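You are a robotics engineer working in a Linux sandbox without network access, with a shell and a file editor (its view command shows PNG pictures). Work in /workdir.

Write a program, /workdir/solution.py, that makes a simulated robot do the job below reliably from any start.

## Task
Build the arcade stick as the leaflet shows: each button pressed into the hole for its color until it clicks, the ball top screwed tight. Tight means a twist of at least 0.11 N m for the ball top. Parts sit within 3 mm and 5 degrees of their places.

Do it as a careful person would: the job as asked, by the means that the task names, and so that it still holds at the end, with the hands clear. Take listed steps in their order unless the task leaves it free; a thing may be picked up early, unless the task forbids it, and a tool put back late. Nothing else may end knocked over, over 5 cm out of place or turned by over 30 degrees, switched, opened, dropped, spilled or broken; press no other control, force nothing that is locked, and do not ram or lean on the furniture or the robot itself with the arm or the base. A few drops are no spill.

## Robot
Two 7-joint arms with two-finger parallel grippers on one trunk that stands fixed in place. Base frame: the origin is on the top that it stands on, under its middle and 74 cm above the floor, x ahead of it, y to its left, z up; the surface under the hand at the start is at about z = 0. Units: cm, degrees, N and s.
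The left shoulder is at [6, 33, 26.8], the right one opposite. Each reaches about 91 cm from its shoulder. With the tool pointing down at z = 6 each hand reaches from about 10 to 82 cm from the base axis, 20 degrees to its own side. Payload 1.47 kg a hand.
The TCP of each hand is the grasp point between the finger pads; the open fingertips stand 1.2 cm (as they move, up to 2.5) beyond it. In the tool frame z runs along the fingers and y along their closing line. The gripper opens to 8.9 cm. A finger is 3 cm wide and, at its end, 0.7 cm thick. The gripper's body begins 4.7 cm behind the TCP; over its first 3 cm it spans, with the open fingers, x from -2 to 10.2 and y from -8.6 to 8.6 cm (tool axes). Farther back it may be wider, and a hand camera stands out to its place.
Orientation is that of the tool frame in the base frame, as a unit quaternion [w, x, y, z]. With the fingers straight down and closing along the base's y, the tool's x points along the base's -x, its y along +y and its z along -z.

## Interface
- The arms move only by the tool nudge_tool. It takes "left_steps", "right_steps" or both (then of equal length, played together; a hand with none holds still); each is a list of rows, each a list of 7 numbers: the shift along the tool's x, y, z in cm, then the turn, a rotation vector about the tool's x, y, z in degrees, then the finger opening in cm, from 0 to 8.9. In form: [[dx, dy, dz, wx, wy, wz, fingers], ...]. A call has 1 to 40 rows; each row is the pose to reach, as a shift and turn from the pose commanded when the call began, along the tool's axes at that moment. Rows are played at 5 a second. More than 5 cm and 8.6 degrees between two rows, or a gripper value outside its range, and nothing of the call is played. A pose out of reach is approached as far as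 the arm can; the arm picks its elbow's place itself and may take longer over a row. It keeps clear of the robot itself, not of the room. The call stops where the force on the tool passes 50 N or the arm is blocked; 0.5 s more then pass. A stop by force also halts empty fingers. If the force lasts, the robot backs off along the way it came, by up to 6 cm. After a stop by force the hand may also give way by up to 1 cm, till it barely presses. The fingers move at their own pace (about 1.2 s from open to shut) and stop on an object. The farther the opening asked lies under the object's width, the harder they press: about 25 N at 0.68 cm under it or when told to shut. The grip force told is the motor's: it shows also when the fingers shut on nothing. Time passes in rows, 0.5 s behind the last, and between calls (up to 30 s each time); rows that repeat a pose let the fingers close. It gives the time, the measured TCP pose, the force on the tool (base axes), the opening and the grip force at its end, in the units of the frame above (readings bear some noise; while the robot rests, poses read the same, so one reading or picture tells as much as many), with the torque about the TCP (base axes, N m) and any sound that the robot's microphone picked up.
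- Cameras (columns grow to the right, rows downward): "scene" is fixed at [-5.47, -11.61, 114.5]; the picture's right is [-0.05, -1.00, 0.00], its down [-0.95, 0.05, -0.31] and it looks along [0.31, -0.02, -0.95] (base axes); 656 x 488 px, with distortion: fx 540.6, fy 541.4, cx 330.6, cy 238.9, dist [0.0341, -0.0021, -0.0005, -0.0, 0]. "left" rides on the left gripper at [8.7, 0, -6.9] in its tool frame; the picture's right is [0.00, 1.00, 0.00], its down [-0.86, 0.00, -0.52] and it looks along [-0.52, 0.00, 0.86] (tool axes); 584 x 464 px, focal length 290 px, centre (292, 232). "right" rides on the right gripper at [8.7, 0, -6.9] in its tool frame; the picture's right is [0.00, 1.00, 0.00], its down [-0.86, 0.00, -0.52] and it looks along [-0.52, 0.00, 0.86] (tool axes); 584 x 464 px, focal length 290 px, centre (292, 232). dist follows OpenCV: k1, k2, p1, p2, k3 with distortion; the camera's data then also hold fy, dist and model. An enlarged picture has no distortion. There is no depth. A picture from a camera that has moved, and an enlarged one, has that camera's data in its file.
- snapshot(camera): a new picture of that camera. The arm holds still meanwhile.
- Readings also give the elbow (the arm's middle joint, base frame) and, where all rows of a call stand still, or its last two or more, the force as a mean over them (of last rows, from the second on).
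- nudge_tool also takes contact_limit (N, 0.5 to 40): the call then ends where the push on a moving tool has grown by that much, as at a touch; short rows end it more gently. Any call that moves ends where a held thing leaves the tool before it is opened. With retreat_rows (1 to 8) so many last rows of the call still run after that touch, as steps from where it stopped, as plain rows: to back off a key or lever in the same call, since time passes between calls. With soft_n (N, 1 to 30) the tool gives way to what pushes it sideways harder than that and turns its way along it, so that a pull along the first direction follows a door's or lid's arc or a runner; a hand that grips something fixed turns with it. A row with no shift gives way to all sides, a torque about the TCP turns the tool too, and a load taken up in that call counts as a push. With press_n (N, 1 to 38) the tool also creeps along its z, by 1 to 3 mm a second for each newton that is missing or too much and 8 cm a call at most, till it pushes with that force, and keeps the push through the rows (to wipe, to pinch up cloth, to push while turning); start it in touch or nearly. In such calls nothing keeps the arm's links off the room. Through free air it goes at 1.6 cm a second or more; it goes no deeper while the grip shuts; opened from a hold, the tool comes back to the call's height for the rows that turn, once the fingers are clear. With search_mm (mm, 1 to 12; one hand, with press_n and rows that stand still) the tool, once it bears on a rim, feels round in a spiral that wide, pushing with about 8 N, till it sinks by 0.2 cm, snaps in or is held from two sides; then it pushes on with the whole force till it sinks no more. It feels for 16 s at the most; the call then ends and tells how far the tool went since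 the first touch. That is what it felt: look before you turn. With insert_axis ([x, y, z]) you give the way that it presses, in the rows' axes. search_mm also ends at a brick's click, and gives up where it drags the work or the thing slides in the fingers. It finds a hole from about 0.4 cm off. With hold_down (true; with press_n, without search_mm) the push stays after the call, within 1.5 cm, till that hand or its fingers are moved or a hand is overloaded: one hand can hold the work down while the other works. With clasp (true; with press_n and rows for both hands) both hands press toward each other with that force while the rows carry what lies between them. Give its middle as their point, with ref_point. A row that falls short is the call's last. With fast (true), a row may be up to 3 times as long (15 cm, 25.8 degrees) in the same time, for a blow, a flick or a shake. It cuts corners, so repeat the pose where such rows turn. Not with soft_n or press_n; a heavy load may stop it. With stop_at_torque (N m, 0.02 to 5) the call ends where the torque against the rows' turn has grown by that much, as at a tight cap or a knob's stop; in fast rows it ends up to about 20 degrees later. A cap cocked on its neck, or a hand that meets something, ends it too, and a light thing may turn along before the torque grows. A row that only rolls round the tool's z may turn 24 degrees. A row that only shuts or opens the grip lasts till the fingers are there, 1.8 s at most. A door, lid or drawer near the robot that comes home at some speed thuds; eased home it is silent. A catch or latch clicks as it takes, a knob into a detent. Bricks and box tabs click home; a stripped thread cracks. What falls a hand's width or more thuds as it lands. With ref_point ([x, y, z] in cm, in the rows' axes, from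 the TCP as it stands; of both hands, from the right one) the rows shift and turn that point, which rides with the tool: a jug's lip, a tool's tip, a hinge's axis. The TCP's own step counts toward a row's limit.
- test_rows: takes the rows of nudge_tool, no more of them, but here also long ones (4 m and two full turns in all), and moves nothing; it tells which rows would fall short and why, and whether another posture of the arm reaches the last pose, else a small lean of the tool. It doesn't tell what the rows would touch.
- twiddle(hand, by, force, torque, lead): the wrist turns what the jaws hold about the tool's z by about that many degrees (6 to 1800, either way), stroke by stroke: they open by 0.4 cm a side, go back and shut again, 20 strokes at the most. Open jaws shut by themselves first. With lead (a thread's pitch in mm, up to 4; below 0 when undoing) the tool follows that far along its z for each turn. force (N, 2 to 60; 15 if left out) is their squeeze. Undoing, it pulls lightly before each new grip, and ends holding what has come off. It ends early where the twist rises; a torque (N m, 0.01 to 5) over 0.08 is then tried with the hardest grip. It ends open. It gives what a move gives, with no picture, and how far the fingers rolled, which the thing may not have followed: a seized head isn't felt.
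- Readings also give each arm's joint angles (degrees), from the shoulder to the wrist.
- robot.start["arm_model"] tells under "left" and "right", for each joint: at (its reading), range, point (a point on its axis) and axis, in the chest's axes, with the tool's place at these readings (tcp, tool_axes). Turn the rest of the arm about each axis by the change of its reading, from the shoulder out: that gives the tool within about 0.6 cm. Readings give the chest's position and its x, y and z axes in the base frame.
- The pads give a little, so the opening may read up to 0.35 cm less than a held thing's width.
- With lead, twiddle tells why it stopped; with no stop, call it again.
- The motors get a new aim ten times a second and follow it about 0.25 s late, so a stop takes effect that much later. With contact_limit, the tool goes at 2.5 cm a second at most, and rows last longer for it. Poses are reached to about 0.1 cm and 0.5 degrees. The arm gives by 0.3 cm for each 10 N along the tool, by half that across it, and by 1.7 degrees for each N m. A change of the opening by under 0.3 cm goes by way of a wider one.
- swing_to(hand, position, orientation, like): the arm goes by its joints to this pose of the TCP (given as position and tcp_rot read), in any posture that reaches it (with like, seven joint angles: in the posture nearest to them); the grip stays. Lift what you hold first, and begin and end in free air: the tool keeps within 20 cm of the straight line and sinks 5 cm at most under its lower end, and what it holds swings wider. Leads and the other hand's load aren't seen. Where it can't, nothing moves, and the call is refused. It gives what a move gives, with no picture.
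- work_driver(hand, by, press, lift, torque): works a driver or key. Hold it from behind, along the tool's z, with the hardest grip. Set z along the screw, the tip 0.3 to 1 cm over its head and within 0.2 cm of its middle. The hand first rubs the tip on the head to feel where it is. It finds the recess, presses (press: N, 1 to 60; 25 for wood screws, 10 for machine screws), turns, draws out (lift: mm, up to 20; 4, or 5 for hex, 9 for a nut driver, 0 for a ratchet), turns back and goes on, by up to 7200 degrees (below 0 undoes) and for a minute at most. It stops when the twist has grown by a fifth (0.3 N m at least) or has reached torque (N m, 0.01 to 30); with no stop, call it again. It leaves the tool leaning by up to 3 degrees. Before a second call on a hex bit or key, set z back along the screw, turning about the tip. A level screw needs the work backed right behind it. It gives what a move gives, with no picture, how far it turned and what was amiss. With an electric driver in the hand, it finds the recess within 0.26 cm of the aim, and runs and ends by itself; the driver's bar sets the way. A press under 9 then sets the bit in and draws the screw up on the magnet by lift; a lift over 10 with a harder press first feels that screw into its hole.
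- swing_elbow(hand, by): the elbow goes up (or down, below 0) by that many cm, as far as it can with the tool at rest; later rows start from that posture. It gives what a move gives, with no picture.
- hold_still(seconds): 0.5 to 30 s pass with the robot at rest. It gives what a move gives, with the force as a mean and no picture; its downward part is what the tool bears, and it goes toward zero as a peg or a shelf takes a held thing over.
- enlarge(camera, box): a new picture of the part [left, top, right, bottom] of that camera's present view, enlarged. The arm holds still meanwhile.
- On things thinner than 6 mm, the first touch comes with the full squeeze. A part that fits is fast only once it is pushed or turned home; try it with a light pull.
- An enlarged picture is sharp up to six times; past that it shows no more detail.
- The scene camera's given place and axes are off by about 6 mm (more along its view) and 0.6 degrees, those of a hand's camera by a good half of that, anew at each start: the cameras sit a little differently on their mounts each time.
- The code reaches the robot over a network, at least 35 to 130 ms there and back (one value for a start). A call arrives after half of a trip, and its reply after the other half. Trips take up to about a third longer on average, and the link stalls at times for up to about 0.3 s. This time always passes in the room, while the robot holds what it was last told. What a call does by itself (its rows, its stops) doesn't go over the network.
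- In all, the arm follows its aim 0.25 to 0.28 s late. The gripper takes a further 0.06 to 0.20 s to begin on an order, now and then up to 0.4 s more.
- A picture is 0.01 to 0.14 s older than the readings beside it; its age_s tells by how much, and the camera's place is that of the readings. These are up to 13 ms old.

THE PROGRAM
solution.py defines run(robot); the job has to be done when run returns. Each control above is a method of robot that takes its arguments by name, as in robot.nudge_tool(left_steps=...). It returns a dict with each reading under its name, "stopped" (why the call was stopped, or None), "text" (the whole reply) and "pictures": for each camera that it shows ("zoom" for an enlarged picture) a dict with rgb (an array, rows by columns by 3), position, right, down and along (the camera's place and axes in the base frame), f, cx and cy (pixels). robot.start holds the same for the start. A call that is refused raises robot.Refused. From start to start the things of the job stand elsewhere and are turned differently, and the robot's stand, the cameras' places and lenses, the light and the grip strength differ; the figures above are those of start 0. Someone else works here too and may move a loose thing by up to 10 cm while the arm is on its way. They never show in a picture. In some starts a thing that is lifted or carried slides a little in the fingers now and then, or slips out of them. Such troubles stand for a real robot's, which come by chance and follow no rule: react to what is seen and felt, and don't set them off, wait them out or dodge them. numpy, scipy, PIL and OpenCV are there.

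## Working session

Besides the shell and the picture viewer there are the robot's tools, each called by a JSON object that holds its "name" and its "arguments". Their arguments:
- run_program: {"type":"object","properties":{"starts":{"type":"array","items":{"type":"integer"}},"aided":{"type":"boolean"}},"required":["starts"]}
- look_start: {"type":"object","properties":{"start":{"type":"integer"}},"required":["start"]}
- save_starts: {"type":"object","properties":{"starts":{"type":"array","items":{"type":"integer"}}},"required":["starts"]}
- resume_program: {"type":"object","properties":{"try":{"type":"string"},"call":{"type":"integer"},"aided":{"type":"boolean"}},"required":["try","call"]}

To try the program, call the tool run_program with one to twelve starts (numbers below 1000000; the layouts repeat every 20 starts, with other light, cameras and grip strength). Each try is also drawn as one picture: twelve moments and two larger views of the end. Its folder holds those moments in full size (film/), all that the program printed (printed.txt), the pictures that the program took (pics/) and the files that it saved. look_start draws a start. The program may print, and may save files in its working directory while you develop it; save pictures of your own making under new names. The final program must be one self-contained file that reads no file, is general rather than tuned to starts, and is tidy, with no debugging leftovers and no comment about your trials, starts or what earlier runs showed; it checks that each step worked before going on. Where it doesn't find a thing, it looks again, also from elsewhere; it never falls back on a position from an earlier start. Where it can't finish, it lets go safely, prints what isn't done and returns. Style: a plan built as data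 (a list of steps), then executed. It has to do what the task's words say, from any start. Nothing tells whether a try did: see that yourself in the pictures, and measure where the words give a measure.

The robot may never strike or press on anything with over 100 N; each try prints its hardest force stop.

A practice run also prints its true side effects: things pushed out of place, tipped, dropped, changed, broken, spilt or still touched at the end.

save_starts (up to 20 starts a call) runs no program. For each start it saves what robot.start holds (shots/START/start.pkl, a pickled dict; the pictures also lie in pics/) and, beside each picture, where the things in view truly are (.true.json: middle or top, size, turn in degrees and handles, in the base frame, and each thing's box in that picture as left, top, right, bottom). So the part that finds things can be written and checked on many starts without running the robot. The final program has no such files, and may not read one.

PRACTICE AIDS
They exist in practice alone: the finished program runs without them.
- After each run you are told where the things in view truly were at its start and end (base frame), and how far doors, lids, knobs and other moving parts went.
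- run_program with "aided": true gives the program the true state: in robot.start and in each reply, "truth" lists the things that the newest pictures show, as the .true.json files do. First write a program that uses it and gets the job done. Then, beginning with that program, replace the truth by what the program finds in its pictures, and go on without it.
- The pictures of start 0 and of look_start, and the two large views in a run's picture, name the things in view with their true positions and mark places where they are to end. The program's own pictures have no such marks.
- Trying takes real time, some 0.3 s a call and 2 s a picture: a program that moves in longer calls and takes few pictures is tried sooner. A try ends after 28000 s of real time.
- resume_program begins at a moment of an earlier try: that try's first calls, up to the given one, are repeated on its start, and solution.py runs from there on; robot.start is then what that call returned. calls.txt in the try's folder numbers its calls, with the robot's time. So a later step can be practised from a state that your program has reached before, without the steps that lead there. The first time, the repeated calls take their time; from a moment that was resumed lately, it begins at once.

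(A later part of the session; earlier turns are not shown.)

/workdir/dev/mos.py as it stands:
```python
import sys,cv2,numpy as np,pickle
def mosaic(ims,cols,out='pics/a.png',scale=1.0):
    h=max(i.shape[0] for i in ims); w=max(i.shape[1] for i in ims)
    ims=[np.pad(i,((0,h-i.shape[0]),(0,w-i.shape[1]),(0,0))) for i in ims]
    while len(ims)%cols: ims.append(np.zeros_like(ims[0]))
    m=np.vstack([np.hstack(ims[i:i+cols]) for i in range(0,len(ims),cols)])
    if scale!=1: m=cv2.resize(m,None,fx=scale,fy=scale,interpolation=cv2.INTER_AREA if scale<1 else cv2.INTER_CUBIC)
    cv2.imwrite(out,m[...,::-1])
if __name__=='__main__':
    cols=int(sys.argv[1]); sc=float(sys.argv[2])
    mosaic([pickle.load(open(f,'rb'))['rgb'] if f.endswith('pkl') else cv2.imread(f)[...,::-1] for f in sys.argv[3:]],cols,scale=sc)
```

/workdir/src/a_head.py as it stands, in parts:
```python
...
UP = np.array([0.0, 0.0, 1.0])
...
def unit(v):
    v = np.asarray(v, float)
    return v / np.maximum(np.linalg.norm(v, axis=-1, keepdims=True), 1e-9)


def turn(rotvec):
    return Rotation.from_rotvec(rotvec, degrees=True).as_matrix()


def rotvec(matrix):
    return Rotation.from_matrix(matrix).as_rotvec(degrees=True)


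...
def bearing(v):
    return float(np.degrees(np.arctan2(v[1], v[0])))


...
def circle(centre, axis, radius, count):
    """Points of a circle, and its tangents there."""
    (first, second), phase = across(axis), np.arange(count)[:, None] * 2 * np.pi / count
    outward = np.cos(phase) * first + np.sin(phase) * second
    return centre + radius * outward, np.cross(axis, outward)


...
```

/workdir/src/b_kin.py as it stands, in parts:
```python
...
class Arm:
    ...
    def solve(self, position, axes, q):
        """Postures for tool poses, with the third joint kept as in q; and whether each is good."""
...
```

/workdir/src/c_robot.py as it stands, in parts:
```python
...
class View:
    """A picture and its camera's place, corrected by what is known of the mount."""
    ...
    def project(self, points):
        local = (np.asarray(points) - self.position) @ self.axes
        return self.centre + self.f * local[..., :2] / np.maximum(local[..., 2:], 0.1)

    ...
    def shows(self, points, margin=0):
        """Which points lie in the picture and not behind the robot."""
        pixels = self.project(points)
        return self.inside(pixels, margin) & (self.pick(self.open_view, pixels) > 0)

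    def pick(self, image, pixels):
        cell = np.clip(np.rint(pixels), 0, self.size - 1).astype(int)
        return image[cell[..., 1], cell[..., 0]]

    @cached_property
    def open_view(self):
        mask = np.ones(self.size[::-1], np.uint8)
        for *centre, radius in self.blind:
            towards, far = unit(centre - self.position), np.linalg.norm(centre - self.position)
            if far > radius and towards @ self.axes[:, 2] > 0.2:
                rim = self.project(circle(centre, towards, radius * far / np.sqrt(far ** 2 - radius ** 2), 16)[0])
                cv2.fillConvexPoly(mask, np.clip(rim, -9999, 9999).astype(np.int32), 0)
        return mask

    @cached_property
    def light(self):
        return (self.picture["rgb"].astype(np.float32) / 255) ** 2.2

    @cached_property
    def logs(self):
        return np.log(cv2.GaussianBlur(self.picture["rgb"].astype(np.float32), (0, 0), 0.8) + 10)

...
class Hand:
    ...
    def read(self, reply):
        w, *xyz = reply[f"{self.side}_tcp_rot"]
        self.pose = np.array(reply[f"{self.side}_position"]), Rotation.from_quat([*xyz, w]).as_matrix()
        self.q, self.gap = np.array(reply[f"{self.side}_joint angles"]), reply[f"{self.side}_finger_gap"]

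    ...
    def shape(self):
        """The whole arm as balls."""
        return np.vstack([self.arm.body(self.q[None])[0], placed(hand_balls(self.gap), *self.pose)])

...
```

{"name": "run_program", "arguments": {"starts": [22,25,26,27,29,32,35,38], "aided": true}}

```text
start 22: the program ran to its end; ended at 43 s after 22 calls; force stops 0; side effects: none; picture: runs/011_start22/film.png
truly, at the start (base frame, cm): arcade stick case middle [31.5, 0.0, 4.7], turned -90.0 degrees; dust washer middle [31.5, 21.5, 1.9], turned -90.0 degrees; shaft cover middle [44.6, 1.2, 1.3], turned -166.0 degrees; ball top middle [43.5, 23.9, 1.7], turned -13.0 degrees; big teal button middle [49.9, -27.6, 1.4], turned 1.0 degrees; big orange button middle [15.6, 4.8, 1.4], turned 45.0 degrees; big yellow button middle [38.0, -21.5, 2.3], turned -90.0 degrees; big purple button middle [11.7, -14.0, 1.4], turned 45.0 degrees; big yellow button middle [29.1, -43.0, 1.4], turned -36.0 degrees; big purple button middle [36.6, -43.4, 1.4], turned -83.0 degrees; big teal button middle [15.2, -39.3, 1.4], turned 164.0 degrees; big orange button middle [44.8, -45.6, 1.4], turned -36.0 degrees; small white button middle [18.2, 32.6, 1.3], turned 90.0 degrees; small green button middle [31.8, 42.7, 1.4], turned 58.0 degrees; small white button middle [50.0, 25.6, 1.4], turned 17.0 degrees; stick parts board middle [31.5, 28.0, 1.2], turned -90.0 degrees
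truly, at the end (base frame, cm): arcade stick case middle [31.5, 0.0, 4.7], turned -90.0 degrees; dust washer middle [31.5, 21.5, 1.9], turned -90.0 degrees; shaft cover middle [44.6, 1.2, 1.3], turned -166.0 degrees; ball top middle [43.5, 23.9, 1.7], turned -13.0 degrees; big teal button middle [49.9, -27.6, 1.4], turned 1.0 degrees; big orange button middle [15.6, 4.8, 1.4], turned 45.0 degrees; big yellow button middle [38.0, -21.5, 2.3], turned -90.0 degrees; big purple button middle [11.7, -14.0, 1.4], turned 45.0 degrees; big yellow button middle [29.1, -43.0, 1.4], turned -36.0 degrees; big purple button middle [36.6, -43.4, 1.4], turned -83.0 degrees; big teal button middle [15.2, -39.3, 1.4], turned 164.0 degrees; big orange button middle [44.8, -45.6, 1.4], turned -36.0 degrees; small white button middle [18.2, 32.6, 1.3], turned 90.0 degrees; small red button middle [5.5, 12.2, 1.4], turned -170.0 degrees; small green button middle [31.8, 42.7, 1.4], turned 58.0 degrees; small white button middle [50.0, 25.6, 1.4], turned 17.0 degrees
78.91042160987854

start 25: the program ran to its end; ended at 44 s after 22 calls; force stops 0; side effects: none; picture: runs/011_start25/film.png
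truly, at the start (base frame, cm): arcade stick case middle [31.5, 0.0, 4.7], turned -90.0 degrees; dust washer middle [31.5, 21.5, 1.9], turned -90.0 degrees; shaft cover middle [42.3, 29.9, 1.3], turned 142.0 degrees; ball top middle [18.9, 20.7, 1.7], turned -171.0 degrees; big teal button middle [26.5, -41.1, 1.6], turned 6.0 degrees; big orange button middle [16.3, -6.1, 1.4], turned 106.0 degrees; big yellow button middle [44.0, -41.0, 1.4], turned -17.0 degrees; big purple button middle [36.2, -46.7, 1.4], turned -90.0 degrees; big yellow button middle [10.8, -24.6, 1.4], turned 3.0 degrees; big purple button middle [51.9, -27.3, 1.4], turned 75.0 degrees; big teal button middle [45.0, -30.7, 1.4], turned -156.0 degrees; big orange button middle [35.5, -36.8, 2.3], turned -113.0 degrees; small white button middle [35.4, 43.4, 1.4], turned -84.0 degrees; small red button middle [11.9, 10.5, 1.4], turned 30.0 degrees; small green button middle [13.9, 27.6, 1.4], turned -112.0 degrees; small white button middle [47.4, 28.2, 1.4], turned 22.0 degrees
truly, at the end (base frame, cm): arcade stick case middle [31.5, 0.0, 4.7], turned -90.0 degrees; dust washer middle [31.5, 21.5, 1.9], turned -90.0 degrees; shaft cover middle [42.3, 29.9, 1.3], turned 142.0 degrees; ball top middle [18.9, 20.7, 1.7], turned -171.0 degrees; big teal button middle [26.5, -41.1, 1.6], turned 6.0 degrees; big orange button middle [16.3, -6.1, 1.4], turned 106.0 degrees; big yellow button middle [44.0, -41.0, 1.4], turned -17.0 degrees; big purple button middle [36.2, -46.7, 1.4], turned -90.0 degrees; big yellow button middle [10.8, -24.6, 1.4], turned 3.0 degrees; big purple button middle [51.9, -27.3, 1.4], turned 75.0 degrees; big teal button middle [45.0, -30.7, 1.4], turned -156.0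 degrees; big orange button middle [35.5, -36.8, 2.3], turned -113.0 degrees; small white button middle [35.4, 43.4, 1.4], turned -84.0 degrees; small red button middle [11.9, 10.5, 1.4], turned 30.0 degrees; small green button middle [13.9, 27.6, 1.4], turned -112.0 degrees; small white button middle [47.4, 28.2, 1.4], turned 22.0 degrees
90.7132158279419

start 26: the program ran to its end; ended at 43 s after 22 calls; force stops 0; side effects: none; picture: runs/011_start26/film.png
truly, at the start (base frame, cm): arcade stick case middle [31.5, 20.0, 4.7], turned -90.0 degrees; dust washer middle [31.5, 41.5, 1.9], turned -90.0 degrees; shaft cover middle [21.5, 62.6, 1.3], turned -76.0 degrees; ball top middle [17.7, 45.8, 1.7], turned -127.0 degrees; big teal button middle [49.1, -2.8, 1.4], turned -83.0 degrees; big orange button middle [12.8, 10.0, 1.4], turned 88.0 degrees; big purple button middle [55.5, -6.5, 1.4], turned 124.0 degrees; big yellow button middle [34.4, -25.6, 1.4], turned -71.0 degrees; big purple button middle [38.0, -8.0, 2.3], turned -90.0 degrees; big teal button middle [28.9, -15.4, 2.3], turned -41.0 degrees; small white button middle [16.8, 58.8, 1.4], turned 87.0 degrees; small red button middle [44.5, 37.6, 1.4], turned 117.0 degrees; small green button middle [34.0, 63.5, 1.4], turned -84.0 degrees; small white button middle [44.7, 52.7, 1.4], turned 58.0 degrees; stick parts board middle [31.5, 48.0, 1.2], turned -90.0 degrees; leaflet middle [58.5, 27.8, 13.3], turned -92.0 degrees
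truly, at the end (base frame, cm): arcade stick case middle [31.5, 20.0, 4.7], turned -90.0 degrees; dust washer middle [31.5, 41.5, 1.9], turned -90.0 degrees; shaft cover middle [21.5, 62.6, 1.3], turned -76.0 degrees; ball top middle [17.7, 45.8, 1.7], turned -127.0 degrees; big teal button middle [49.1, -2.8, 1.4], turned -83.0 degrees; big orange button middle [12.8, 10.0, 1.4], turned 88.0 degrees; big yellow button middle [14.6, -3.7, 1.4], turned 133.0 degrees; big purple button middle [55.5, -6.5, 1.4], turned 124.0 degrees; big yellow button middle [34.4, -25.6, 1.4], turned -71.0 degrees; big teal button middle [28.9, -15.4, 2.3], turned -41.0 degrees; big orange button middle [9.1, -21.8, 1.4], turned 158.0 degrees; small white button middle [16.8, 58.8, 1.4], turned 87.0 degrees; small red button middle [44.5, 37.6, 1.4], turned 117.0 degrees; small green button middle [34.0, 63.5, 1.4], turned -84.0 degrees; small white button middle [44.7, 52.7, 1.4], turned 58.0 degrees; stick parts board middle [31.5, 48.0, 1.2], turned -90.0 degrees
91.3191306591034

start 27: the program ran to its end; ended at 43 s after 22 calls; force stops 0; side effects: none; picture: runs/011_start27/film.png
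truly, at the start (base frame, cm): arcade stick case middle [31.5, -20.0, 4.7], turned -90.0 degrees; dust washer middle [31.5, 1.5, 1.9], turned -90.0 degrees; shaft cover middle [45.0, -1.6, 1.3], turned 79.0 degrees; ball top middle [18.4, 4.9, 1.7], turned -142.0 degrees; big teal button middle [16.4, -30.2, 1.4], turned 146.0 degrees; big orange button middle [12.2, -49.2, 1.4], turned 68.0 degrees; big yellow button middle [35.8, -57.2, 2.3], turned -14.0 degrees; big purple button middle [43.4, -44.6, 1.4], turned -103.0 degrees; big yellow button middle [16.4, -17.4, 1.4], turned -119.0 degrees; big purple button middle [45.4, -55.7, 1.4], turned 76.0 degrees; big teal button middle [34.4, -64.5, 1.4], turned 130.0 degrees; big orange button middle [18.6, -62.9, 1.4], turned -161.0 degrees; small white button middle [44.4, 6.9, 1.4], turned 34.0 degrees; small red button middle [44.8, -6.4, 1.4], turned -170.0 degrees; small green button middle [11.4, 10.4, 1.4], turned -102.0 degrees; small white button middle [16.1, 20.2, 1.4], turned 50.0 degrees
truly, at the end (base frame, cm): arcade stick case middle [31.5, -20.0, 4.7], turned -90.0 degrees; dust washer middle [31.5, 1.5, 1.9], turned -90.0 degrees; shaft cover middle [45.0, -1.6, 1.3], turned 79.0 degrees; ball top middle [18.4, 4.9, 1.7], turned -142.0 degrees; big teal button middle [16.4, -30.2, 1.4], turned 146.0 degrees; big orange button middle [12.2, -49.2, 1.4], turned 68.0 degrees; big yellow button middle [35.8, -57.2, 2.3], turned -14.0 degrees; big purple button middle [43.4, -44.6, 1.4], turned -103.0 degrees; big yellow button middle [16.4, -17.4, 1.4], turned -119.0 degrees; big purple button middle [45.4, -55.7, 1.4], turned 76.0 degrees; big teal button middle [34.4, -64.5, 1.4], turned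 130.0 degrees; big orange button middle [18.6, -62.9, 1.4], turned -161.0 degrees; small white button middle [44.4, 6.9, 1.4], turned 34.0 degrees; small red button middle [44.8, -6.4, 1.4], turned -170.0 degrees; small green button middle [11.4, 10.4, 1.4], turned -102.0 degrees; small white button middle [16.1, 20.2, 1.4], turned 50.0 degrees
77.19971227645874

start 29: the program ran to its end; ended at 42 s after 22 calls; force stops 0; side effects: none; picture: runs/011_start29/film.png
truly, at the start (base frame, cm): arcade stick case middle [31.5, -20.0, 4.7], turned -90.0 degrees; dust washer middle [31.5, 1.5, 1.9], turned -90.0 degrees; shaft cover middle [15.1, 5.9, 1.3], turned -178.0 degrees; ball top middle [22.3, 23.9, 1.7], turned 47.0 degrees; big teal button middle [16.8, -53.5, 1.4], turned -55.0 degrees; big orange button middle [16.8, -41.9, 1.4], turned 10.0 degrees; big yellow button middle [24.1, -53.2, 2.3], turned -56.0 degrees; big purple button middle [39.8, -66.0, 1.4], turned 90.0 degrees; big yellow button middle [38.0, -49.2, 2.3], turned -49.0 degrees; big purple button middle [49.1, -48.1, 1.4], turned 173.0 degrees; big teal button middle [31.7, -62.1, 1.4], turned -18.0 degrees; big orange button middle [23.4, -65.9, 1.4], turned 59.0 degrees; small white button middle [32.9, 23.1, 1.4], turned 12.0 degrees; small red button middle [46.6, 9.1, 1.4], turned -140.0 degrees; small green button middle [10.1, -5.4, 1.4], turned 17.0 degrees; small white button middle [43.5, -1.9, 1.4], turned -108.0 degrees
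truly, at the end (base frame, cm): arcade stick case middle [31.5, -20.0, 4.7], turned -90.0 degrees; dust washer middle [31.5, 1.5, 1.9], turned -90.0 degrees; shaft cover middle [15.1, 5.9, 1.3], turned -178.0 degrees; ball top middle [22.3, 23.9, 1.7], turned 47.0 degrees; big teal button middle [16.8, -53.5, 1.4], turned -55.0 degrees; big orange button middle [16.8, -41.9, 1.4], turned 10.0 degrees; big yellow button middle [24.1, -53.2, 2.3], turned -56.0 degrees; big purple button middle [39.8, -66.0, 1.4], turned 90.0 degrees; big yellow button middle [38.0, -49.2, 2.3], turned -49.0 degrees; big purple button middle [49.1, -48.1, 1.4], turned 173.0 degrees; big teal button middle [31.7, -62.1, 1.4], turned -18.0 degrees; big orange button middle [23.4, -65.9, 1.4], turned 59.0 degrees; small white button middle [32.9, 23.1, 1.4], turned 12.0 degrees; small red button middle [46.6, 9.1, 1.4], turned -140.0 degrees; small green button middle [10.1, -5.4, 1.4], turned 17.0 degrees; small white button middle [43.5, -1.9, 1.4], turned -108.0 degrees
80.98917770385742

start 32: the program ran to its end; ended at 46 s after 22 calls; force stops 0; side effects: none; picture: runs/011_start32/film.png
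truly, at the start (base frame, cm): arcade stick case middle [31.5, 0.0, 4.7], turned -90.0 degrees; dust washer middle [31.5, 21.5, 1.9], turned -90.0 degrees; shaft cover middle [19.9, 21.3, 0.7], turned -87.0 degrees; ball top middle [16.9, 33.1, 1.7], turned 47.0 degrees; big teal button middle [33.1, -46.3, 1.4], turned -109.0 degrees; big orange button middle [40.3, -43.3, 1.4], turned -141.0 degrees; big yellow button middle [15.6, -4.8, 1.4], turned -82.0 degrees; big purple button middle [39.0, -23.5, 2.3], turned 117.0 degrees; big purple button middle [51.8, -27.2, 1.4], turned -164.0 degrees; big teal button middle [37.7, -32.0, 2.3], turned -20.0 degrees; big orange button middle [47.1, -39.5, 1.4], turned -40.0 degrees; small white button middle [15.7, 6.3, 1.4], turned -70.0 degrees; small red button middle [46.5, 32.1, 1.4], turned -39.0 degrees; small green button middle [14.5, 22.3, 1.4], turned -9.0 degrees; leaflet middle [59.5, 5.6, 13.3], turned -87.0 degrees; stick parts board middle [31.5, 28.0, 1.2], turned -90.0 degrees
truly, at the end (base frame, cm): arcade stick case middle [31.5, 0.0, 4.7], turned -90.0 degrees; dust washer middle [31.5, 21.5, 1.9], turned -90.0 degrees; shaft cover middle [19.9, 21.3, 0.7], turned -87.0 degrees; ball top middle [16.9, 33.1, 1.7], turned 47.0 degrees; big teal button middle [33.1, -46.3, 1.4], turned -109.0 degrees; big orange button middle [40.3, -43.3, 1.4], turned -141.0 degrees; big yellow button middle [15.6, -4.8, 1.4], turned -82.0 degrees; big purple button middle [39.0, -23.5, 2.3], turned 117.0 degrees; big yellow button middle [25.3, -45.6, 1.4], turned -95.0 degrees; big purple button middle [51.8, -27.2, 1.4], turned -164.0 degrees; big teal button middle [37.7, -32.0, 2.3], turned -20.0 degrees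; big orange button middle [47.1, -39.5, 1.4], turned -40.0 degrees; small white button middle [15.7, 6.3, 1.4], turned -70.0 degrees; small red button middle [46.5, 32.1, 1.4], turned -39.0 degrees; small green button middle [14.5, 22.3, 1.4], turned -9.0 degrees; small white button middle [23.3, 45.2, 1.4], turned 148.0 degrees
90.56663370132446

start 35: the program ran to its end; ended at 42 s after 22 calls; force stops 0; side effects: none; picture: runs/011_start35/film.png
truly, at the start (base frame, cm): arcade stick case middle [31.5, -20.0, 4.7], turned -90.0 degrees; dust washer middle [31.5, 1.5, 1.9], turned -90.0 degrees; shaft cover middle [8.8, 10.6, 1.3], turned 145.0 degrees; ball top middle [15.8, -10.1, 1.7], turned 141.0 degrees; big teal button middle [9.8, -52.4, 1.4], turned 144.0 degrees; big orange button middle [37.1, -60.2, 1.6], turned -180.0 degrees; big yellow button middle [37.2, -49.1, 2.3], turned -167.0 degrees; big purple button middle [11.1, -43.2, 1.4], turned 79.0 degrees; big yellow button middle [18.8, -65.7, 1.4], turned 104.0 degrees; big purple button middle [53.9, -46.0, 1.4], turned 130.0 degrees; big teal button middle [46.4, -51.9, 1.4], turned 20.0 degrees; big orange button middle [27.4, -57.8, 2.3], turned 29.0 degrees; small white button middle [17.3, 8.2, 1.4], turned 123.0 degrees; small red button middle [9.8, -5.9, 1.4], turned -53.0 degrees; small green button middle [17.2, -1.2, 1.4], turned 59.0 degrees; small white button middle [46.8, 6.4, 1.4], turned 107.0 degrees
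truly, at the end (base frame, cm): arcade stick case middle [31.5, -20.0, 4.7], turned -90.0 degrees; dust washer middle [31.5, 1.5, 1.9], turned -90.0 degrees; shaft cover middle [8.8, 10.6, 1.3], turned 145.0 degrees; ball top middle [15.8, -10.1, 1.7], turned 141.0 degrees; big teal button middle [9.8, -52.4, 1.4], turned 144.0 degrees; big orange button middle [37.1, -60.2, 1.6], turned -180.0 degrees; big yellow button middle [37.2, -49.1, 2.3], turned -167.0 degrees; big purple button middle [11.1, -43.2, 1.4], turned 79.0 degrees; big yellow button middle [18.8, -65.7, 1.4], turned 104.0 degrees; big purple button middle [53.9, -46.0, 1.4], turned 130.0 degrees; big teal button middle [46.4, -51.9, 1.4], turned 20.0 degrees; big orange button middle [27.4, -57.8, 2.3], turned 29.0 degrees; small white button middle [17.3, 8.2, 1.4], turned 123.0 degrees; small red button middle [9.8, -5.9, 1.4], turned -53.0 degrees; small green button middle [17.2, -1.2, 1.4], turned 59.0 degrees; small white button middle [46.8, 6.4, 1.4], turned 107.0 degrees
87.05023336410522

start 38: the program ran to its end; ended at 44 s after 22 calls; force stops 0; side effects: none; picture: runs/011_start38/film.png
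truly, at the start (base frame, cm): arcade stick case middle [31.5, 20.0, 4.7], turned -90.0 degrees; dust washer middle [31.5, 41.5, 1.9], turned -90.0 degrees; shaft cover middle [41.4, 36.2, 1.3], turned -16.0 degrees; ball top middle [44.0, 50.2, 1.7], turned 103.0 degrees; big teal button middle [40.1, -2.2, 2.3], turned 17.0 degrees; big orange button middle [9.6, 3.4, 1.4], turned -99.0 degrees; big yellow button middle [54.5, -7.0, 1.4], turned -19.0 degrees; big yellow button middle [32.5, -16.2, 2.3], turned -112.0 degrees; big purple button middle [45.9, -9.1, 1.4], turned -143.0 degrees; big teal button middle [39.8, -17.4, 2.3], turned 167.0 degrees; small red button middle [15.9, 36.3, 1.4], turned -90.0 degrees; small green button middle [44.7, 44.7, 1.3], turned 59.0 degrees; small white button middle [36.7, 62.2, 1.4], turned 2.0 degrees; leaflet middle [57.0, 20.0, 13.3], turned -90.0 degrees; big button board middle [31.5, -8.0, 0.5], turned -90.0 degrees; stick parts board middle [31.5, 48.0, 1.2], turned -90.0 degrees
truly, at the end (base frame, cm): arcade stick case middle [31.5, 20.0, 4.7], turned -90.0 degrees; dust washer middle [31.5, 41.5, 1.9], turned -90.0 degrees; shaft cover middle [41.4, 36.2, 1.3], turned -16.0 degrees; ball top middle [44.0, 50.2, 1.7], turned 103.0 degrees; big teal button middle [40.1, -2.2, 2.3], turned 17.0 degrees; big orange button middle [9.6, 3.4, 1.4], turned -99.0 degrees; big yellow button middle [54.5, -7.0, 1.4], turned -19.0 degrees; big purple button middle [16.8, -7.4, 1.4], turned 78.0 degrees; big purple button middle [45.9, -9.1, 1.4], turned -143.0 degrees; big teal button middle [39.8, -17.4, 2.3], turned 167.0 degrees; big orange button middle [13.2, -15.3, 1.4], turned 143.0 degrees; small white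 button middle [15.7, 16.3, 1.4], turned 121.0 degrees; small red button middle [15.9, 36.3, 1.4], turned -90.0 degrees; small green button middle [44.7, 44.7, 1.3], turned 59.0 degrees; small white button middle [36.7, 62.2, 1.4], turned 2.0 degrees; stick parts board middle [31.5, 48.0, 1.2], turned -90.0 degrees
81.61913061141968
```

```bash
cd /workdir; cat > src/d_colour.py <<'E'


# ---------------------------------------------------------------- colours

HUES = {"teal": -176, "green": 146, "yellow": 80, "orange": 40, "red": -4, "purple": -64, "blue": -128}
COLOURS = [*HUES, "white", "wood", "dark", "dull"]
WHITE_POINT, WOOD_TINT = np.array([0.04, 0.07]), np.array([0.15, 0.26])


def tint(logs):
    """Colour without brightness, as a vector from white."""
    return logs[..., :2] - logs[..., 1:] - WHITE_POINT


def nearest_hue(tints):
    hue = np.degrees(np.arctan2(tints[..., 1], tints[..., 0]))
    return np.abs((hue[..., None] - np.array([*HUES.values()]) + 180) % 360 - 180).argmin(-1)


def colour_map(logs):
    """For each pixel, its colour's place in COLOURS."""
    tints, bright = tint(logs), logs.max(-1)
    strength = np.linalg.norm(tints, axis=-1)
    along = tints @ unit(WOOD_TINT)
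    aside = np.abs(tints @ unit(WOOD_TINT[::-1] * [1, -1]))
    wood = (along > 0.16) & (along < 0.58) & (aside < 0.13) & (bright > 4.2)
    level = np.median(bright[wood]) if wood.mean() > 0.03 else 5.3
    rules = [(wood, COLOURS.index("wood")), ((strength > 0.38) & (bright > 3.8), nearest_hue(tints)),
             ((strength < 0.2) & (logs.min(-1) > level - 0.35), COLOURS.index("white")),
             (bright < level - 0.45, COLOURS.index("dark"))]
    return np.select(*zip(*rules), COLOURS.index("dull")).astype(np.uint8)
E
cat > dev/com.py <<'E'
import sys,pickle,glob,time,json
sys.path.insert(0,'dev')
from mos import mosaic
for f in sorted(glob.glob('src/*.py')): exec(compile(open(f).read(),f,'exec'))
np.set_printoptions(precision=2,suppress=True,linewidth=200)
PAL=np.array([(0,190,190),(0,170,0),(255,255,0),(255,120,0),(255,0,0),(150,0,220),(0,60,255),(255,255,255),(150,120,80),(0,0,0),(120,120,120)],np.uint8)
SURV=sorted(glob.glob('runs/01[01]_start*/survey.pkl'),key=lambda f:int(f.split('start')[1].split('/')[0]))
def survey(f):
    o,t,s=pickle.load(open(f,'rb'))
    T={(x['name'],tuple(x['centre'])):x for x in t if 'centre' in x}
    V=[View(v['pic'],blind=v['blind']) for v in o]
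    for v,x in zip(V,o): v.side=x['side']
    return V,list(T.values()),s
def labels(v): 
    a=PAL[v.colours]; a[v.open_view==0]=(a[v.open_view==0]*.5+np.array([0,50,80])).astype(np.uint8); return a
E
python3 - <<'E'
exec(open('dev/com.py').read())
ims=[]
for f,k in [(SURV[1],4),(SURV[3],2),(SURV[5],6),(SURV[8],0),(SURV[10],7),(SURV[11],1)]:
    V,T,s=survey(f); ims+=[V[k].picture['rgb'],labels(V[k])]
mosaic(ims,4,scale=.75)
E
```

```text
(no output)
```

View /workdir/pics/a.png

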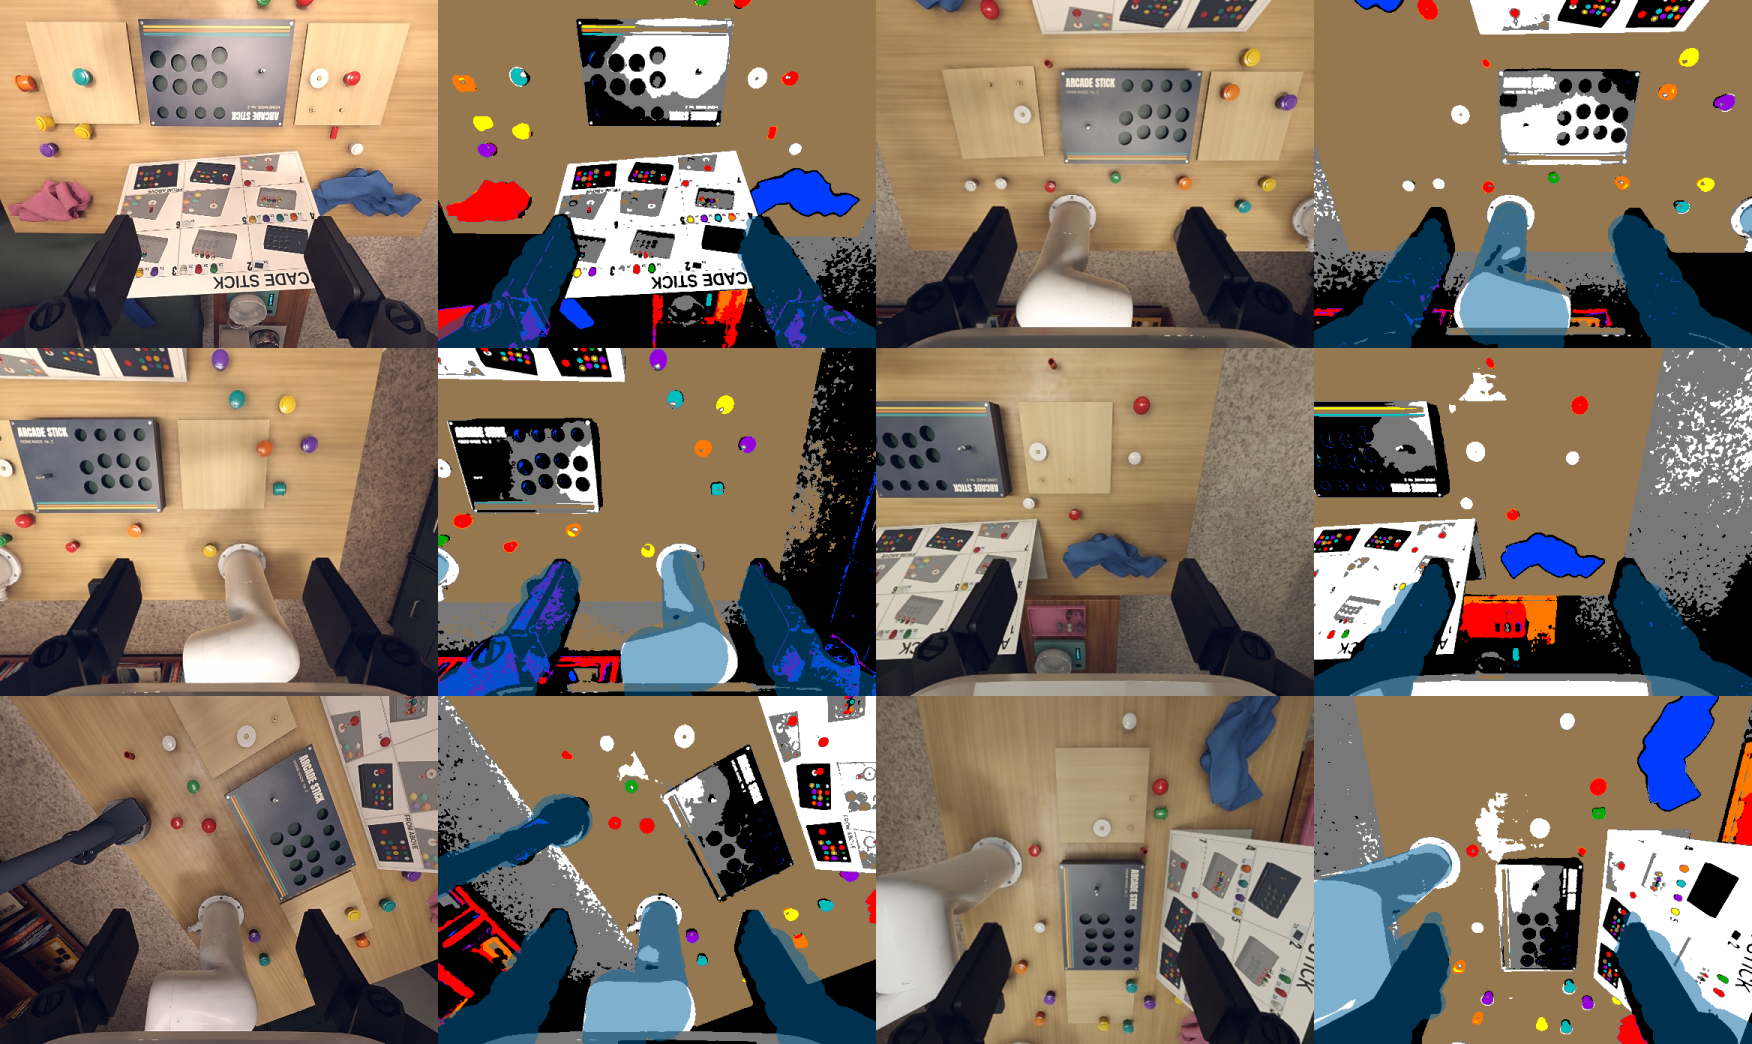

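```bash
cd /workdir; python3 - <<'E'
s=open('src/c_robot.py').read()
s=s.replace('''        for *centre, radius in self.blind:
''','''        for *centre, radius in self.blind * [1, 1, 1, 1.1] + [0, 0, 0, 0.2]:
''')
s=s.replace('''    @cached_property
    def colours(self):
        return colour_map(self.logs)
''','''    @cached_property
    def colours(self):
        return colour_map(self.logs)

    def share(self, colour):
        return (self.colours == COLOURS.index(colour)).astype(np.float32)
''')
open('src/c_robot.py','w').write(s)
E
cat > src/e_edges.py <<'E'


# ---------------------------------------------------------------- fitting outlines to pictures

CELL = 0.3
GRID = np.stack(np.meshgrid(np.arange(-6, 78, CELL), np.arange(-84, 84, CELL), indexing="ij"), -1)


@dataclass
class Frame:
    """The place and turn of a thing."""
    origin: np.ndarray
    axes: np.ndarray

    def out(self, points):
        return np.asarray(points) @ self.axes.T + self.origin

    def into(self, points):
        return (np.asarray(points) - self.origin) @ self.axes

    def moved(self, step):
        return Frame(self.origin + step[:3], turn(step[3:]) @ self.axes)

    def step_to(self, other):
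        return np.r_[other.origin - self.origin, rotvec(other.axes @ self.axes.T)]


def polyline(corners, spacing):
    """Points along straight lines, and their tangents."""
    points, tangents = [], []
    for a, b in zip(np.array(corners, float), np.array(corners[1:], float)):
        count = max(int(np.linalg.norm(b - a) / spacing), 1)
        points.append(a + (b - a) * (np.arange(count)[:, None] + 0.5) / count)
        tangents.append(np.tile(unit(b - a), (count, 1)))
    return np.vstack(points), np.vstack(tangents)


def rectangle(half_x, half_y, z, spacing):
    return polyline([(a * half_x, b * half_y, z) for a, b in ((1, 1), (-1, 1), (-1, -1), (1, -1), (1, 1))], spacing)


def joined(outlines):
    return tuple(np.vstack(part) for part in zip(*outlines))


def edge_field(logs, faint):
    """Edges as vectors of doubled direction, about 1 long where they are much stronger than faint."""
    gx, gy = (cv2.Sobel(logs, cv2.CV_32F, *order) / 8 for order in ((1, 0), (0, 1)))
    doubled = np.stack([(gx * gx - gy * gy).sum(-1), 2 * (gx * gy).sum(-1)], -1)
    return doubled / (np.linalg.norm(doubled, axis=-1, keepdims=True) + faint ** 2)


def doubled(normals):
    return np.stack([normals[..., 0] ** 2 - normals[..., 1] ** 2, 2 * normals[..., 0] * normals[..., 1]], -1)


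def from_above(views, z, image_of, then=lambda flat: flat):
    """The mean of the views' images, laid on GRID at the height z."""
    total, count = 0.0, 0.0
    points = np.dstack([GRID, np.full(GRID.shape[:2], z)])
    for view in views:
        flat = then(cv2.remap(image_of(view), view.project(points).astype(np.float32), None, cv2.INTER_LINEAR))
        seen = view.shows(points, 3)[..., None]
        total, count = total + flat.reshape(*GRID.shape[:2], -1) * seen, count + seen
    return (total / (count + 0.3)).astype(np.float32)


def best_places(layers, stencil, yaws, count):
    """Where a stencil fits maps of GRID best. stencil(axes) gives points and their weights on each layer."""
    best, best_yaw = np.full(GRID.shape[:2], -np.inf), np.zeros(GRID.shape[:2])
    for yaw in yaws:
        points, weights = stencil(turn(UP * yaw))
        cells = np.rint(points[:, :2] / CELL).astype(int)
        half = np.abs(cells).max()
        kernel = np.zeros((2 * half + 1, 2 * half + 1, layers.shape[2]), np.float32)
        np.add.at(kernel, tuple((cells + half).T), weights / len(points))
        score = sum(cv2.filter2D(layers[..., k], -1, kernel[..., k], borderType=cv2.BORDER_CONSTANT)
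                    for k in range(layers.shape[2]))
        best_yaw[score > best] = yaw
        best = np.maximum(best, score)
    peaks = np.argwhere(best == ndimage.maximum_filter(best, int(8 / CELL)))
    peaks = sorted(map(tuple, peaks), key=lambda cell: -best[cell])[:count]
    return [(Frame(np.r_[GRID[cell], 0], turn(UP * best_yaw[cell])), best[cell]) for cell in peaks]


def outline_places(views, outline, faint, yaws, count):
    """Where a level outline fits the edges in the views best."""
    points, tangents = outline
    layers = from_above(views, points[0, 2], lambda view: view.logs, lambda flat: edge_field(flat, faint))
    return best_places(cv2.GaussianBlur(layers, (0, 0), 0.7),
                       lambda axes: (points @ axes.T, doubled((tangents @ axes.T)[:, :2])), yaws, count)


def edge_normals(view, points, tangents):
    pixels = view.project(points)
    return pixels, unit((view.project(points + 0.01 * tangents) - pixels)[:, ::-1] * [1, -1])


def edges_near(view, points, tangents, reach):
    """Seeks an edge within reach (pixels) of each point. Gives the points, their pixels per cm towards it,
    the edge's offset in pixels (nan if there is none)."""
    seen = view.shows(points, reach + 3)
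    points, tangents = points[seen], tangents[seen]
    pixels, normals = edge_normals(view, points, tangents)
    steps = np.arange(-reach - 1.5, reach + 1.6, 0.5)
    probes = (pixels[:, None] + steps[:, None] * normals[:, None]).astype(np.float32)
    if not len(points):
        return points, points, np.zeros(0)
    sideways = (normals[:, None, ::-1] * [1, -1]).astype(np.float32)
    profile = sum(cv2.remap(view.light, probes + k * sideways, None, cv2.INTER_CUBIC) for k in (-1, 0, 1)) / 3
    slope = 2 * ndimage.gaussian_filter1d(profile, 1.5, axis=1, order=1, mode="nearest")
    strength = np.linalg.norm(slope / (profile.mean(1, keepdims=True) + 0.01), axis=-1)[:, 2:-2]
    before, middle, after, steps = strength[:, :-2], strength[:, 1:-1], strength[:, 2:], steps[3:-3]
    peaks = np.sqrt(middle) * ((middle >= before) & (middle > after) & (middle > 0.04))
    best = np.arange(len(points)), (peaks * np.exp(-0.5 * (steps / (0.8 * reach)) ** 2)).argmax(1)
    fine = 0.25 * (before - after)[best] / np.minimum((before - 2 * middle + after)[best], -1e-9)
    gain = np.stack([((view.project(points + 0.01 * e) - pixels) * normals).sum(1) for e in np.eye(3)], 1) / 0.01
    return points, gain, np.where(peaks[best] > 0, steps[best[1]] + fine, np.nan)


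def motion_rows(points, gain, pivot):
    """How the offsets of edges change with a shift, and a turn about the pivot."""
    return np.c_[gain, np.radians(np.cross(points - pivot, gain))]


def robust_step(rows, offsets, noise, slack, away):
    """The step that best explains the offsets, drawn back by `away` as firmly as the slack asks."""
    rows, offsets = rows[np.isfinite(offsets)], offsets[np.isfinite(offsets)]
    step, firm = np.zeros(rows.shape[1]), 1 / np.asarray(slack, float) ** 2
    for widen in (4, 3, 2, 1.5, 1, 1):
        weight = 1 / ((widen * noise) ** 2 + (offsets - rows @ step) ** 2) / 9
        step = np.linalg.solve(rows.T * weight @ rows + np.diag(firm), rows.T * weight @ offsets - firm * away)
    return step


def fit_frame(views, outline_of, frame, slack, reaches, prior=None):
    """Moves a frame till outline_of(view, frame) lies on edges; gives it and the share of points that do."""
    prior = prior or frame
    for reach in reaches:
        points, gain, offsets = (np.concatenate(part) for part in
                                 zip(*[edges_near(view, *outline_of(view, frame), reach) for view in views]))
        rows = motion_rows(points, gain, frame.origin)
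        step = robust_step(rows, offsets, 0.15 * reach, slack, prior.step_to(frame))
        frame = frame.moved(step)
    return frame, np.sum(np.abs(offsets - rows @ step) < 0.35 * reach) / max(len(offsets), 40)


def rigid(outline):
    return lambda view, frame: (frame.out(outline[0]), outline[1] @ frame.axes.T)
E
cat > src/f_kit.py <<'E'


# ---------------------------------------------------------------- the kit

PANEL, BOARD = 5.6, 0.9
CASE_HALF = np.array([9.5, 14.0])
HOLES = np.array([(u, v, PANEL) for row in ([6.7] * 4, [0.4, 1.7, 1.7, 1.1], [-3.8, -2.5, -2.5, -3.1])
                  for u, v in zip(row, [0.6, -3.3, -7.2, -11.1])])
HOLE_RADII = [1.2] * 4 + [1.5] * 8
SHAFT, SHAFT_TOP = np.array([-1.2, 8.5, PANEL]), 9.3
BOARD_OUTLINE = rectangle(10, 10, BOARD, 0.4)
LEAFLET_HALF, LEAFLET_RIDGE = 21.0, np.array([9.65, 0.0, 26.5])
LEAFLET_OUTLINE = polyline([(0, -LEAFLET_HALF, 0), (0, LEAFLET_HALF, 0), LEAFLET_RIDGE + (0, LEAFLET_HALF, 0),
                            LEAFLET_RIDGE - (0, LEAFLET_HALF, 0), (0, -LEAFLET_HALF, 0)], 0.7)
ON_TABLE = [9, 9, 1e-3, 1e-3, 1e-3, 20]


def case_outline(filled=()):
    return joined([rectangle(*CASE_HALF, PANEL, 0.6)] +
                  [circle(HOLES[k], UP, HOLE_RADII[k], 32) for k in range(len(HOLES)) if k not in filled])


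def find_case(views, filled=()):
    outline = case_outline(filled)
    fits = [fit_frame(views, rigid(outline), frame, ON_TABLE, (4, 3, 2.5))
            for frame, _ in outline_places(views, outline, 0.06, range(0, 360, 2), 3)]
    return max(fits, key=lambda fit: fit[1])


def find_leaflet(views):
    """The middle of the leaflet's lower edge: white paper behind it, bare wood before and beside it."""
    layers = from_above(views, 0, lambda view: view.share("wood") - view.share("white"))
    wood = polyline([(1.5, 21.7, 0), (-0.6, 21.7, 0), (-0.6, -21.7, 0), (1.5, -21.7, 0)], 0.3)[0]
    paper = polyline([(1.5, 20.3, 0), (0.6, 20.3, 0), (0.6, -20.3, 0), (1.5, -20.3, 0)], 0.3)[0]
    points, weights = np.vstack([wood, paper]), np.r_[np.ones(len(wood)), -np.ones(len(paper))][:, None]
    fits = [fit_frame(views, rigid(LEAFLET_OUTLINE), frame, ON_TABLE, (10, 6, 4, 2.5))
            for frame, _ in best_places(layers, lambda axes: (points @ axes.T, weights), range(-60, 61, 1), 2)]
    return max(fits, key=lambda fit: fit[1])
E
python3 - <<'E'
exec(open('dev/com.py').read())
for f in SURV:
    V,T,s=survey(f); t0=time.time()
    c,q=find_case(V); t1=time.time()
    l,ql=find_leaflet(V); t2=time.time()
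    B=outline_places(V,BOARD_OUTLINE,.02,np.arange(0,90,1.),4)
    tr={t['name'][:7]:t for t in T}
    print(f[9:17],'case',c.origin[:2]-tr['arcade ']['centre'][:2],round(bearing(c.axes[:,0]),1),round(q,2),'leaf',l.out(LEAFLET_RIDGE)[:2]-tr['leaflet']['centre'][:2] if 'leaflet' in tr else l.origin,round(bearing(l.axes[:,0])-tr.get('leaflet',{'yaw':-90})['yaw']-90,1),round(ql,2),
      'B',[(*np.round(c.into(b.origin)[:2],1).tolist(),round(bearing(b.axes[:,0])),round(float(sc),2)) for b,sc in B],round(t1-t0,1),round(t2-t1,1),round(time.time()-t2,1))
E
```

```text
start0/s case [ 27.97 -42.57] -0.3 0.38 leaf [0.34 0.04] 0.3 0.49 B [(-28.4, 70.3, 0, 0.7), (-28.1, 14.5, 0, 0.64), (-27.4, 46.6, 1, 0.55), (-27.3, 34.6, 89, 0.49)] 3.0 1.4 1.4
start1/s case [ 0.14 -1.57] -1.5 0.3 leaf [0.56 0.26] 1.2 0.49 B [(-1.0, 29.7, 0, 0.63), (0.4, -26.6, 89, 0.53), (0.5, 7.3, 1, 0.5), (0.7, -3.5, 88, 0.47)] 3.2 1.3 1.3
start3/s case [ 28.18 -32.75] 0.5 0.29 leaf [ 74.22 -38.68   0.  ] -0.2 0.64 B [(-27.6, 61.5, 0, 0.57), (-28.1, 5.1, 1, 0.48), (-27.2, 38.4, 2, 0.48), (4.1, -16.8, 0, 0.46)] 3.0 1.3 1.2
start16/ case [0.  1.9] -0.0 0.27 leaf [0.39 0.  ] -0.4 0.48 B [(0.0, -29.7, 0, 0.7), (0.6, 27.6, 2, 0.6), (0.9, 3.9, 1, 0.55), (0.9, -6.3, 88, 0.49)] 2.9 1.2 1.2
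start22/ case [ 0.39 -1.38] -2.6 0.26 leaf [ 74.36 -44.98  -0.  ] -0.5 0.55 B [(-1.7, 29.2, 0, 0.63), (0.8, -26.5, 0, 0.63), (0.8, -6.4, 88, 0.5), (-0.2, 9.5, 1, 0.48)] 2.9 1.2 1.2
start25/ case [0.2  1.52] -0.2 0.26 leaf [49.45  1.02  0.  ] -0.7 0.49 B [(-0.1, -29.4, 0, 0.57), (0.7, -9.3, 89, 0.44), (0.7, 3.9, 1, 0.44), (-0.3, 26.1, 1, 0.43)] 2.9 1.2 1.2
start26/ case [-0.01  1.51] 2.0 0.28 leaf [0.48 0.03] 0.5 0.48 B [(-1.0, -29.3, 0, 0.61), (0.9, 26.5, 1, 0.56), (0.8, 4.6, 1, 0.52), (0.3, -9.5, 89, 0.48)] 2.9 1.3 1.2
start27/ case [ 0.01 -1.69] -0.2 0.26 leaf [ 48.94 -11.72   0.  ] -0.7 0.62 B [(-0.1, 29.8, 0, 0.72), (0.1, -26.3, 0, 0.64), (0.6, 10.0, 1, 0.55), (0.9, -6.2, 88, 0.49)] 2.9 1.2 1.2
start29/ case [  1.23 -14.51] 178.1 0.31 leaf [73.36 18.03  0.  ] 0.2 0.64 B [(2.7, -42.5, 0, 0.67), (0.8, 13.5, 0, 0.55), (1.3, -20.7, 1, 0.5), (0.6, -7.2, 89, 0.46)] 2.8 1.2 1.1
start32/ case [ 27.67 -40.39] 0.1 0.35 leaf [ 23.48 -41.95] -2.9 0.66 B [(-27.6, 12.6, 0, 0.64), (-27.0, 32.3, 89, 0.51), (-27.2, 68.4, 0, 0.48), (-27.0, 48.2, 1, 0.47)] 2.9 1.3 1.2
start35/ case [-0.02 -1.43] -1.9 0.32 leaf [26.37 37.6 ] 0.4 0.62 B [(-1.0, 29.5, 0, 0.73), (0.6, -26.3, 0, 0.65), (0.7, 6.2, 0, 0.53), (1.1, -6.4, 89, 0.52)] 2.9 1.2 1.2
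start38/ case [-0.12 -1.83] 0.0 0.28 leaf [74.09 58.87  0.  ] -0.3 0.62 B [(0.1, 29.8, 0, 0.73), (1.3, 10.0, 0, 0.52), (1.0, -2.6, 87, 0.47), (0.1, -26.3, 89, 0.46)] 2.9 1.2 1.3
```

```bash
cd /workdir; sed -i 's/doubled((tangents @ axes.T)\[:, :2\])/doubled(tangents @ axes.T * [1, -1, 0])/' src/e_edges.py
cat > dev/t1.py <<'E'
exec(open('dev/com.py').read())
for f in SURV:
    V,T,s=survey(f); t0=time.time()
    c,q=find_case(V); t1=time.time()
    l,ql=find_leaflet(V); t2=time.time()
    B=outline_places(V,BOARD_OUTLINE,.02,np.arange(0,90,1.),4)
    tr={t['name'][:7]:t for t in T}
    print(f[9:17],'case',c.origin[:2]-tr['arcade ']['centre'][:2],round(bearing(c.axes[:,0]),1),round(q,2),'leaf',l.out(LEAFLET_RIDGE)[:2]-tr['leaflet']['centre'][:2] if 'leaflet' in tr else l.origin,round(bearing(l.axes[:,0])-tr.get('leaflet',{'yaw':-90})['yaw']-90,1),round(ql,2),
      'B',[(*np.round(c.into(b.origin)[:2],1).tolist(),round(bearing(b.axes[:,0])),round(float(sc),2)) for b,sc in B])
E
python3 - <<'E'
exec(open('dev/com.py').read())
ims=[]
for f in (SURV[2],SURV[9]):
    V,T,s=survey(f)
    L=from_above(V, 0, lambda view: view.share("wood") - view.share("white"))
    ims.append(np.repeat(((L+1)*127).astype(np.uint8),3,2)[::-1,::-1])
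    ims.append(from_above(V,0,lambda v:v.picture['rgb'].astype(np.float32)).astype(np.uint8)[::-1,::-1])
    e=from_above(V,5.6,lambda v:v.logs,lambda f:edge_field(f,.06)); ims.append(np.repeat((np.linalg.norm(e,axis=-1,keepdims=True)*255).astype(np.uint8),3,2)[::-1,::-1])
mosaic(ims,3,scale=1)
E
```

```text
(no output)
```

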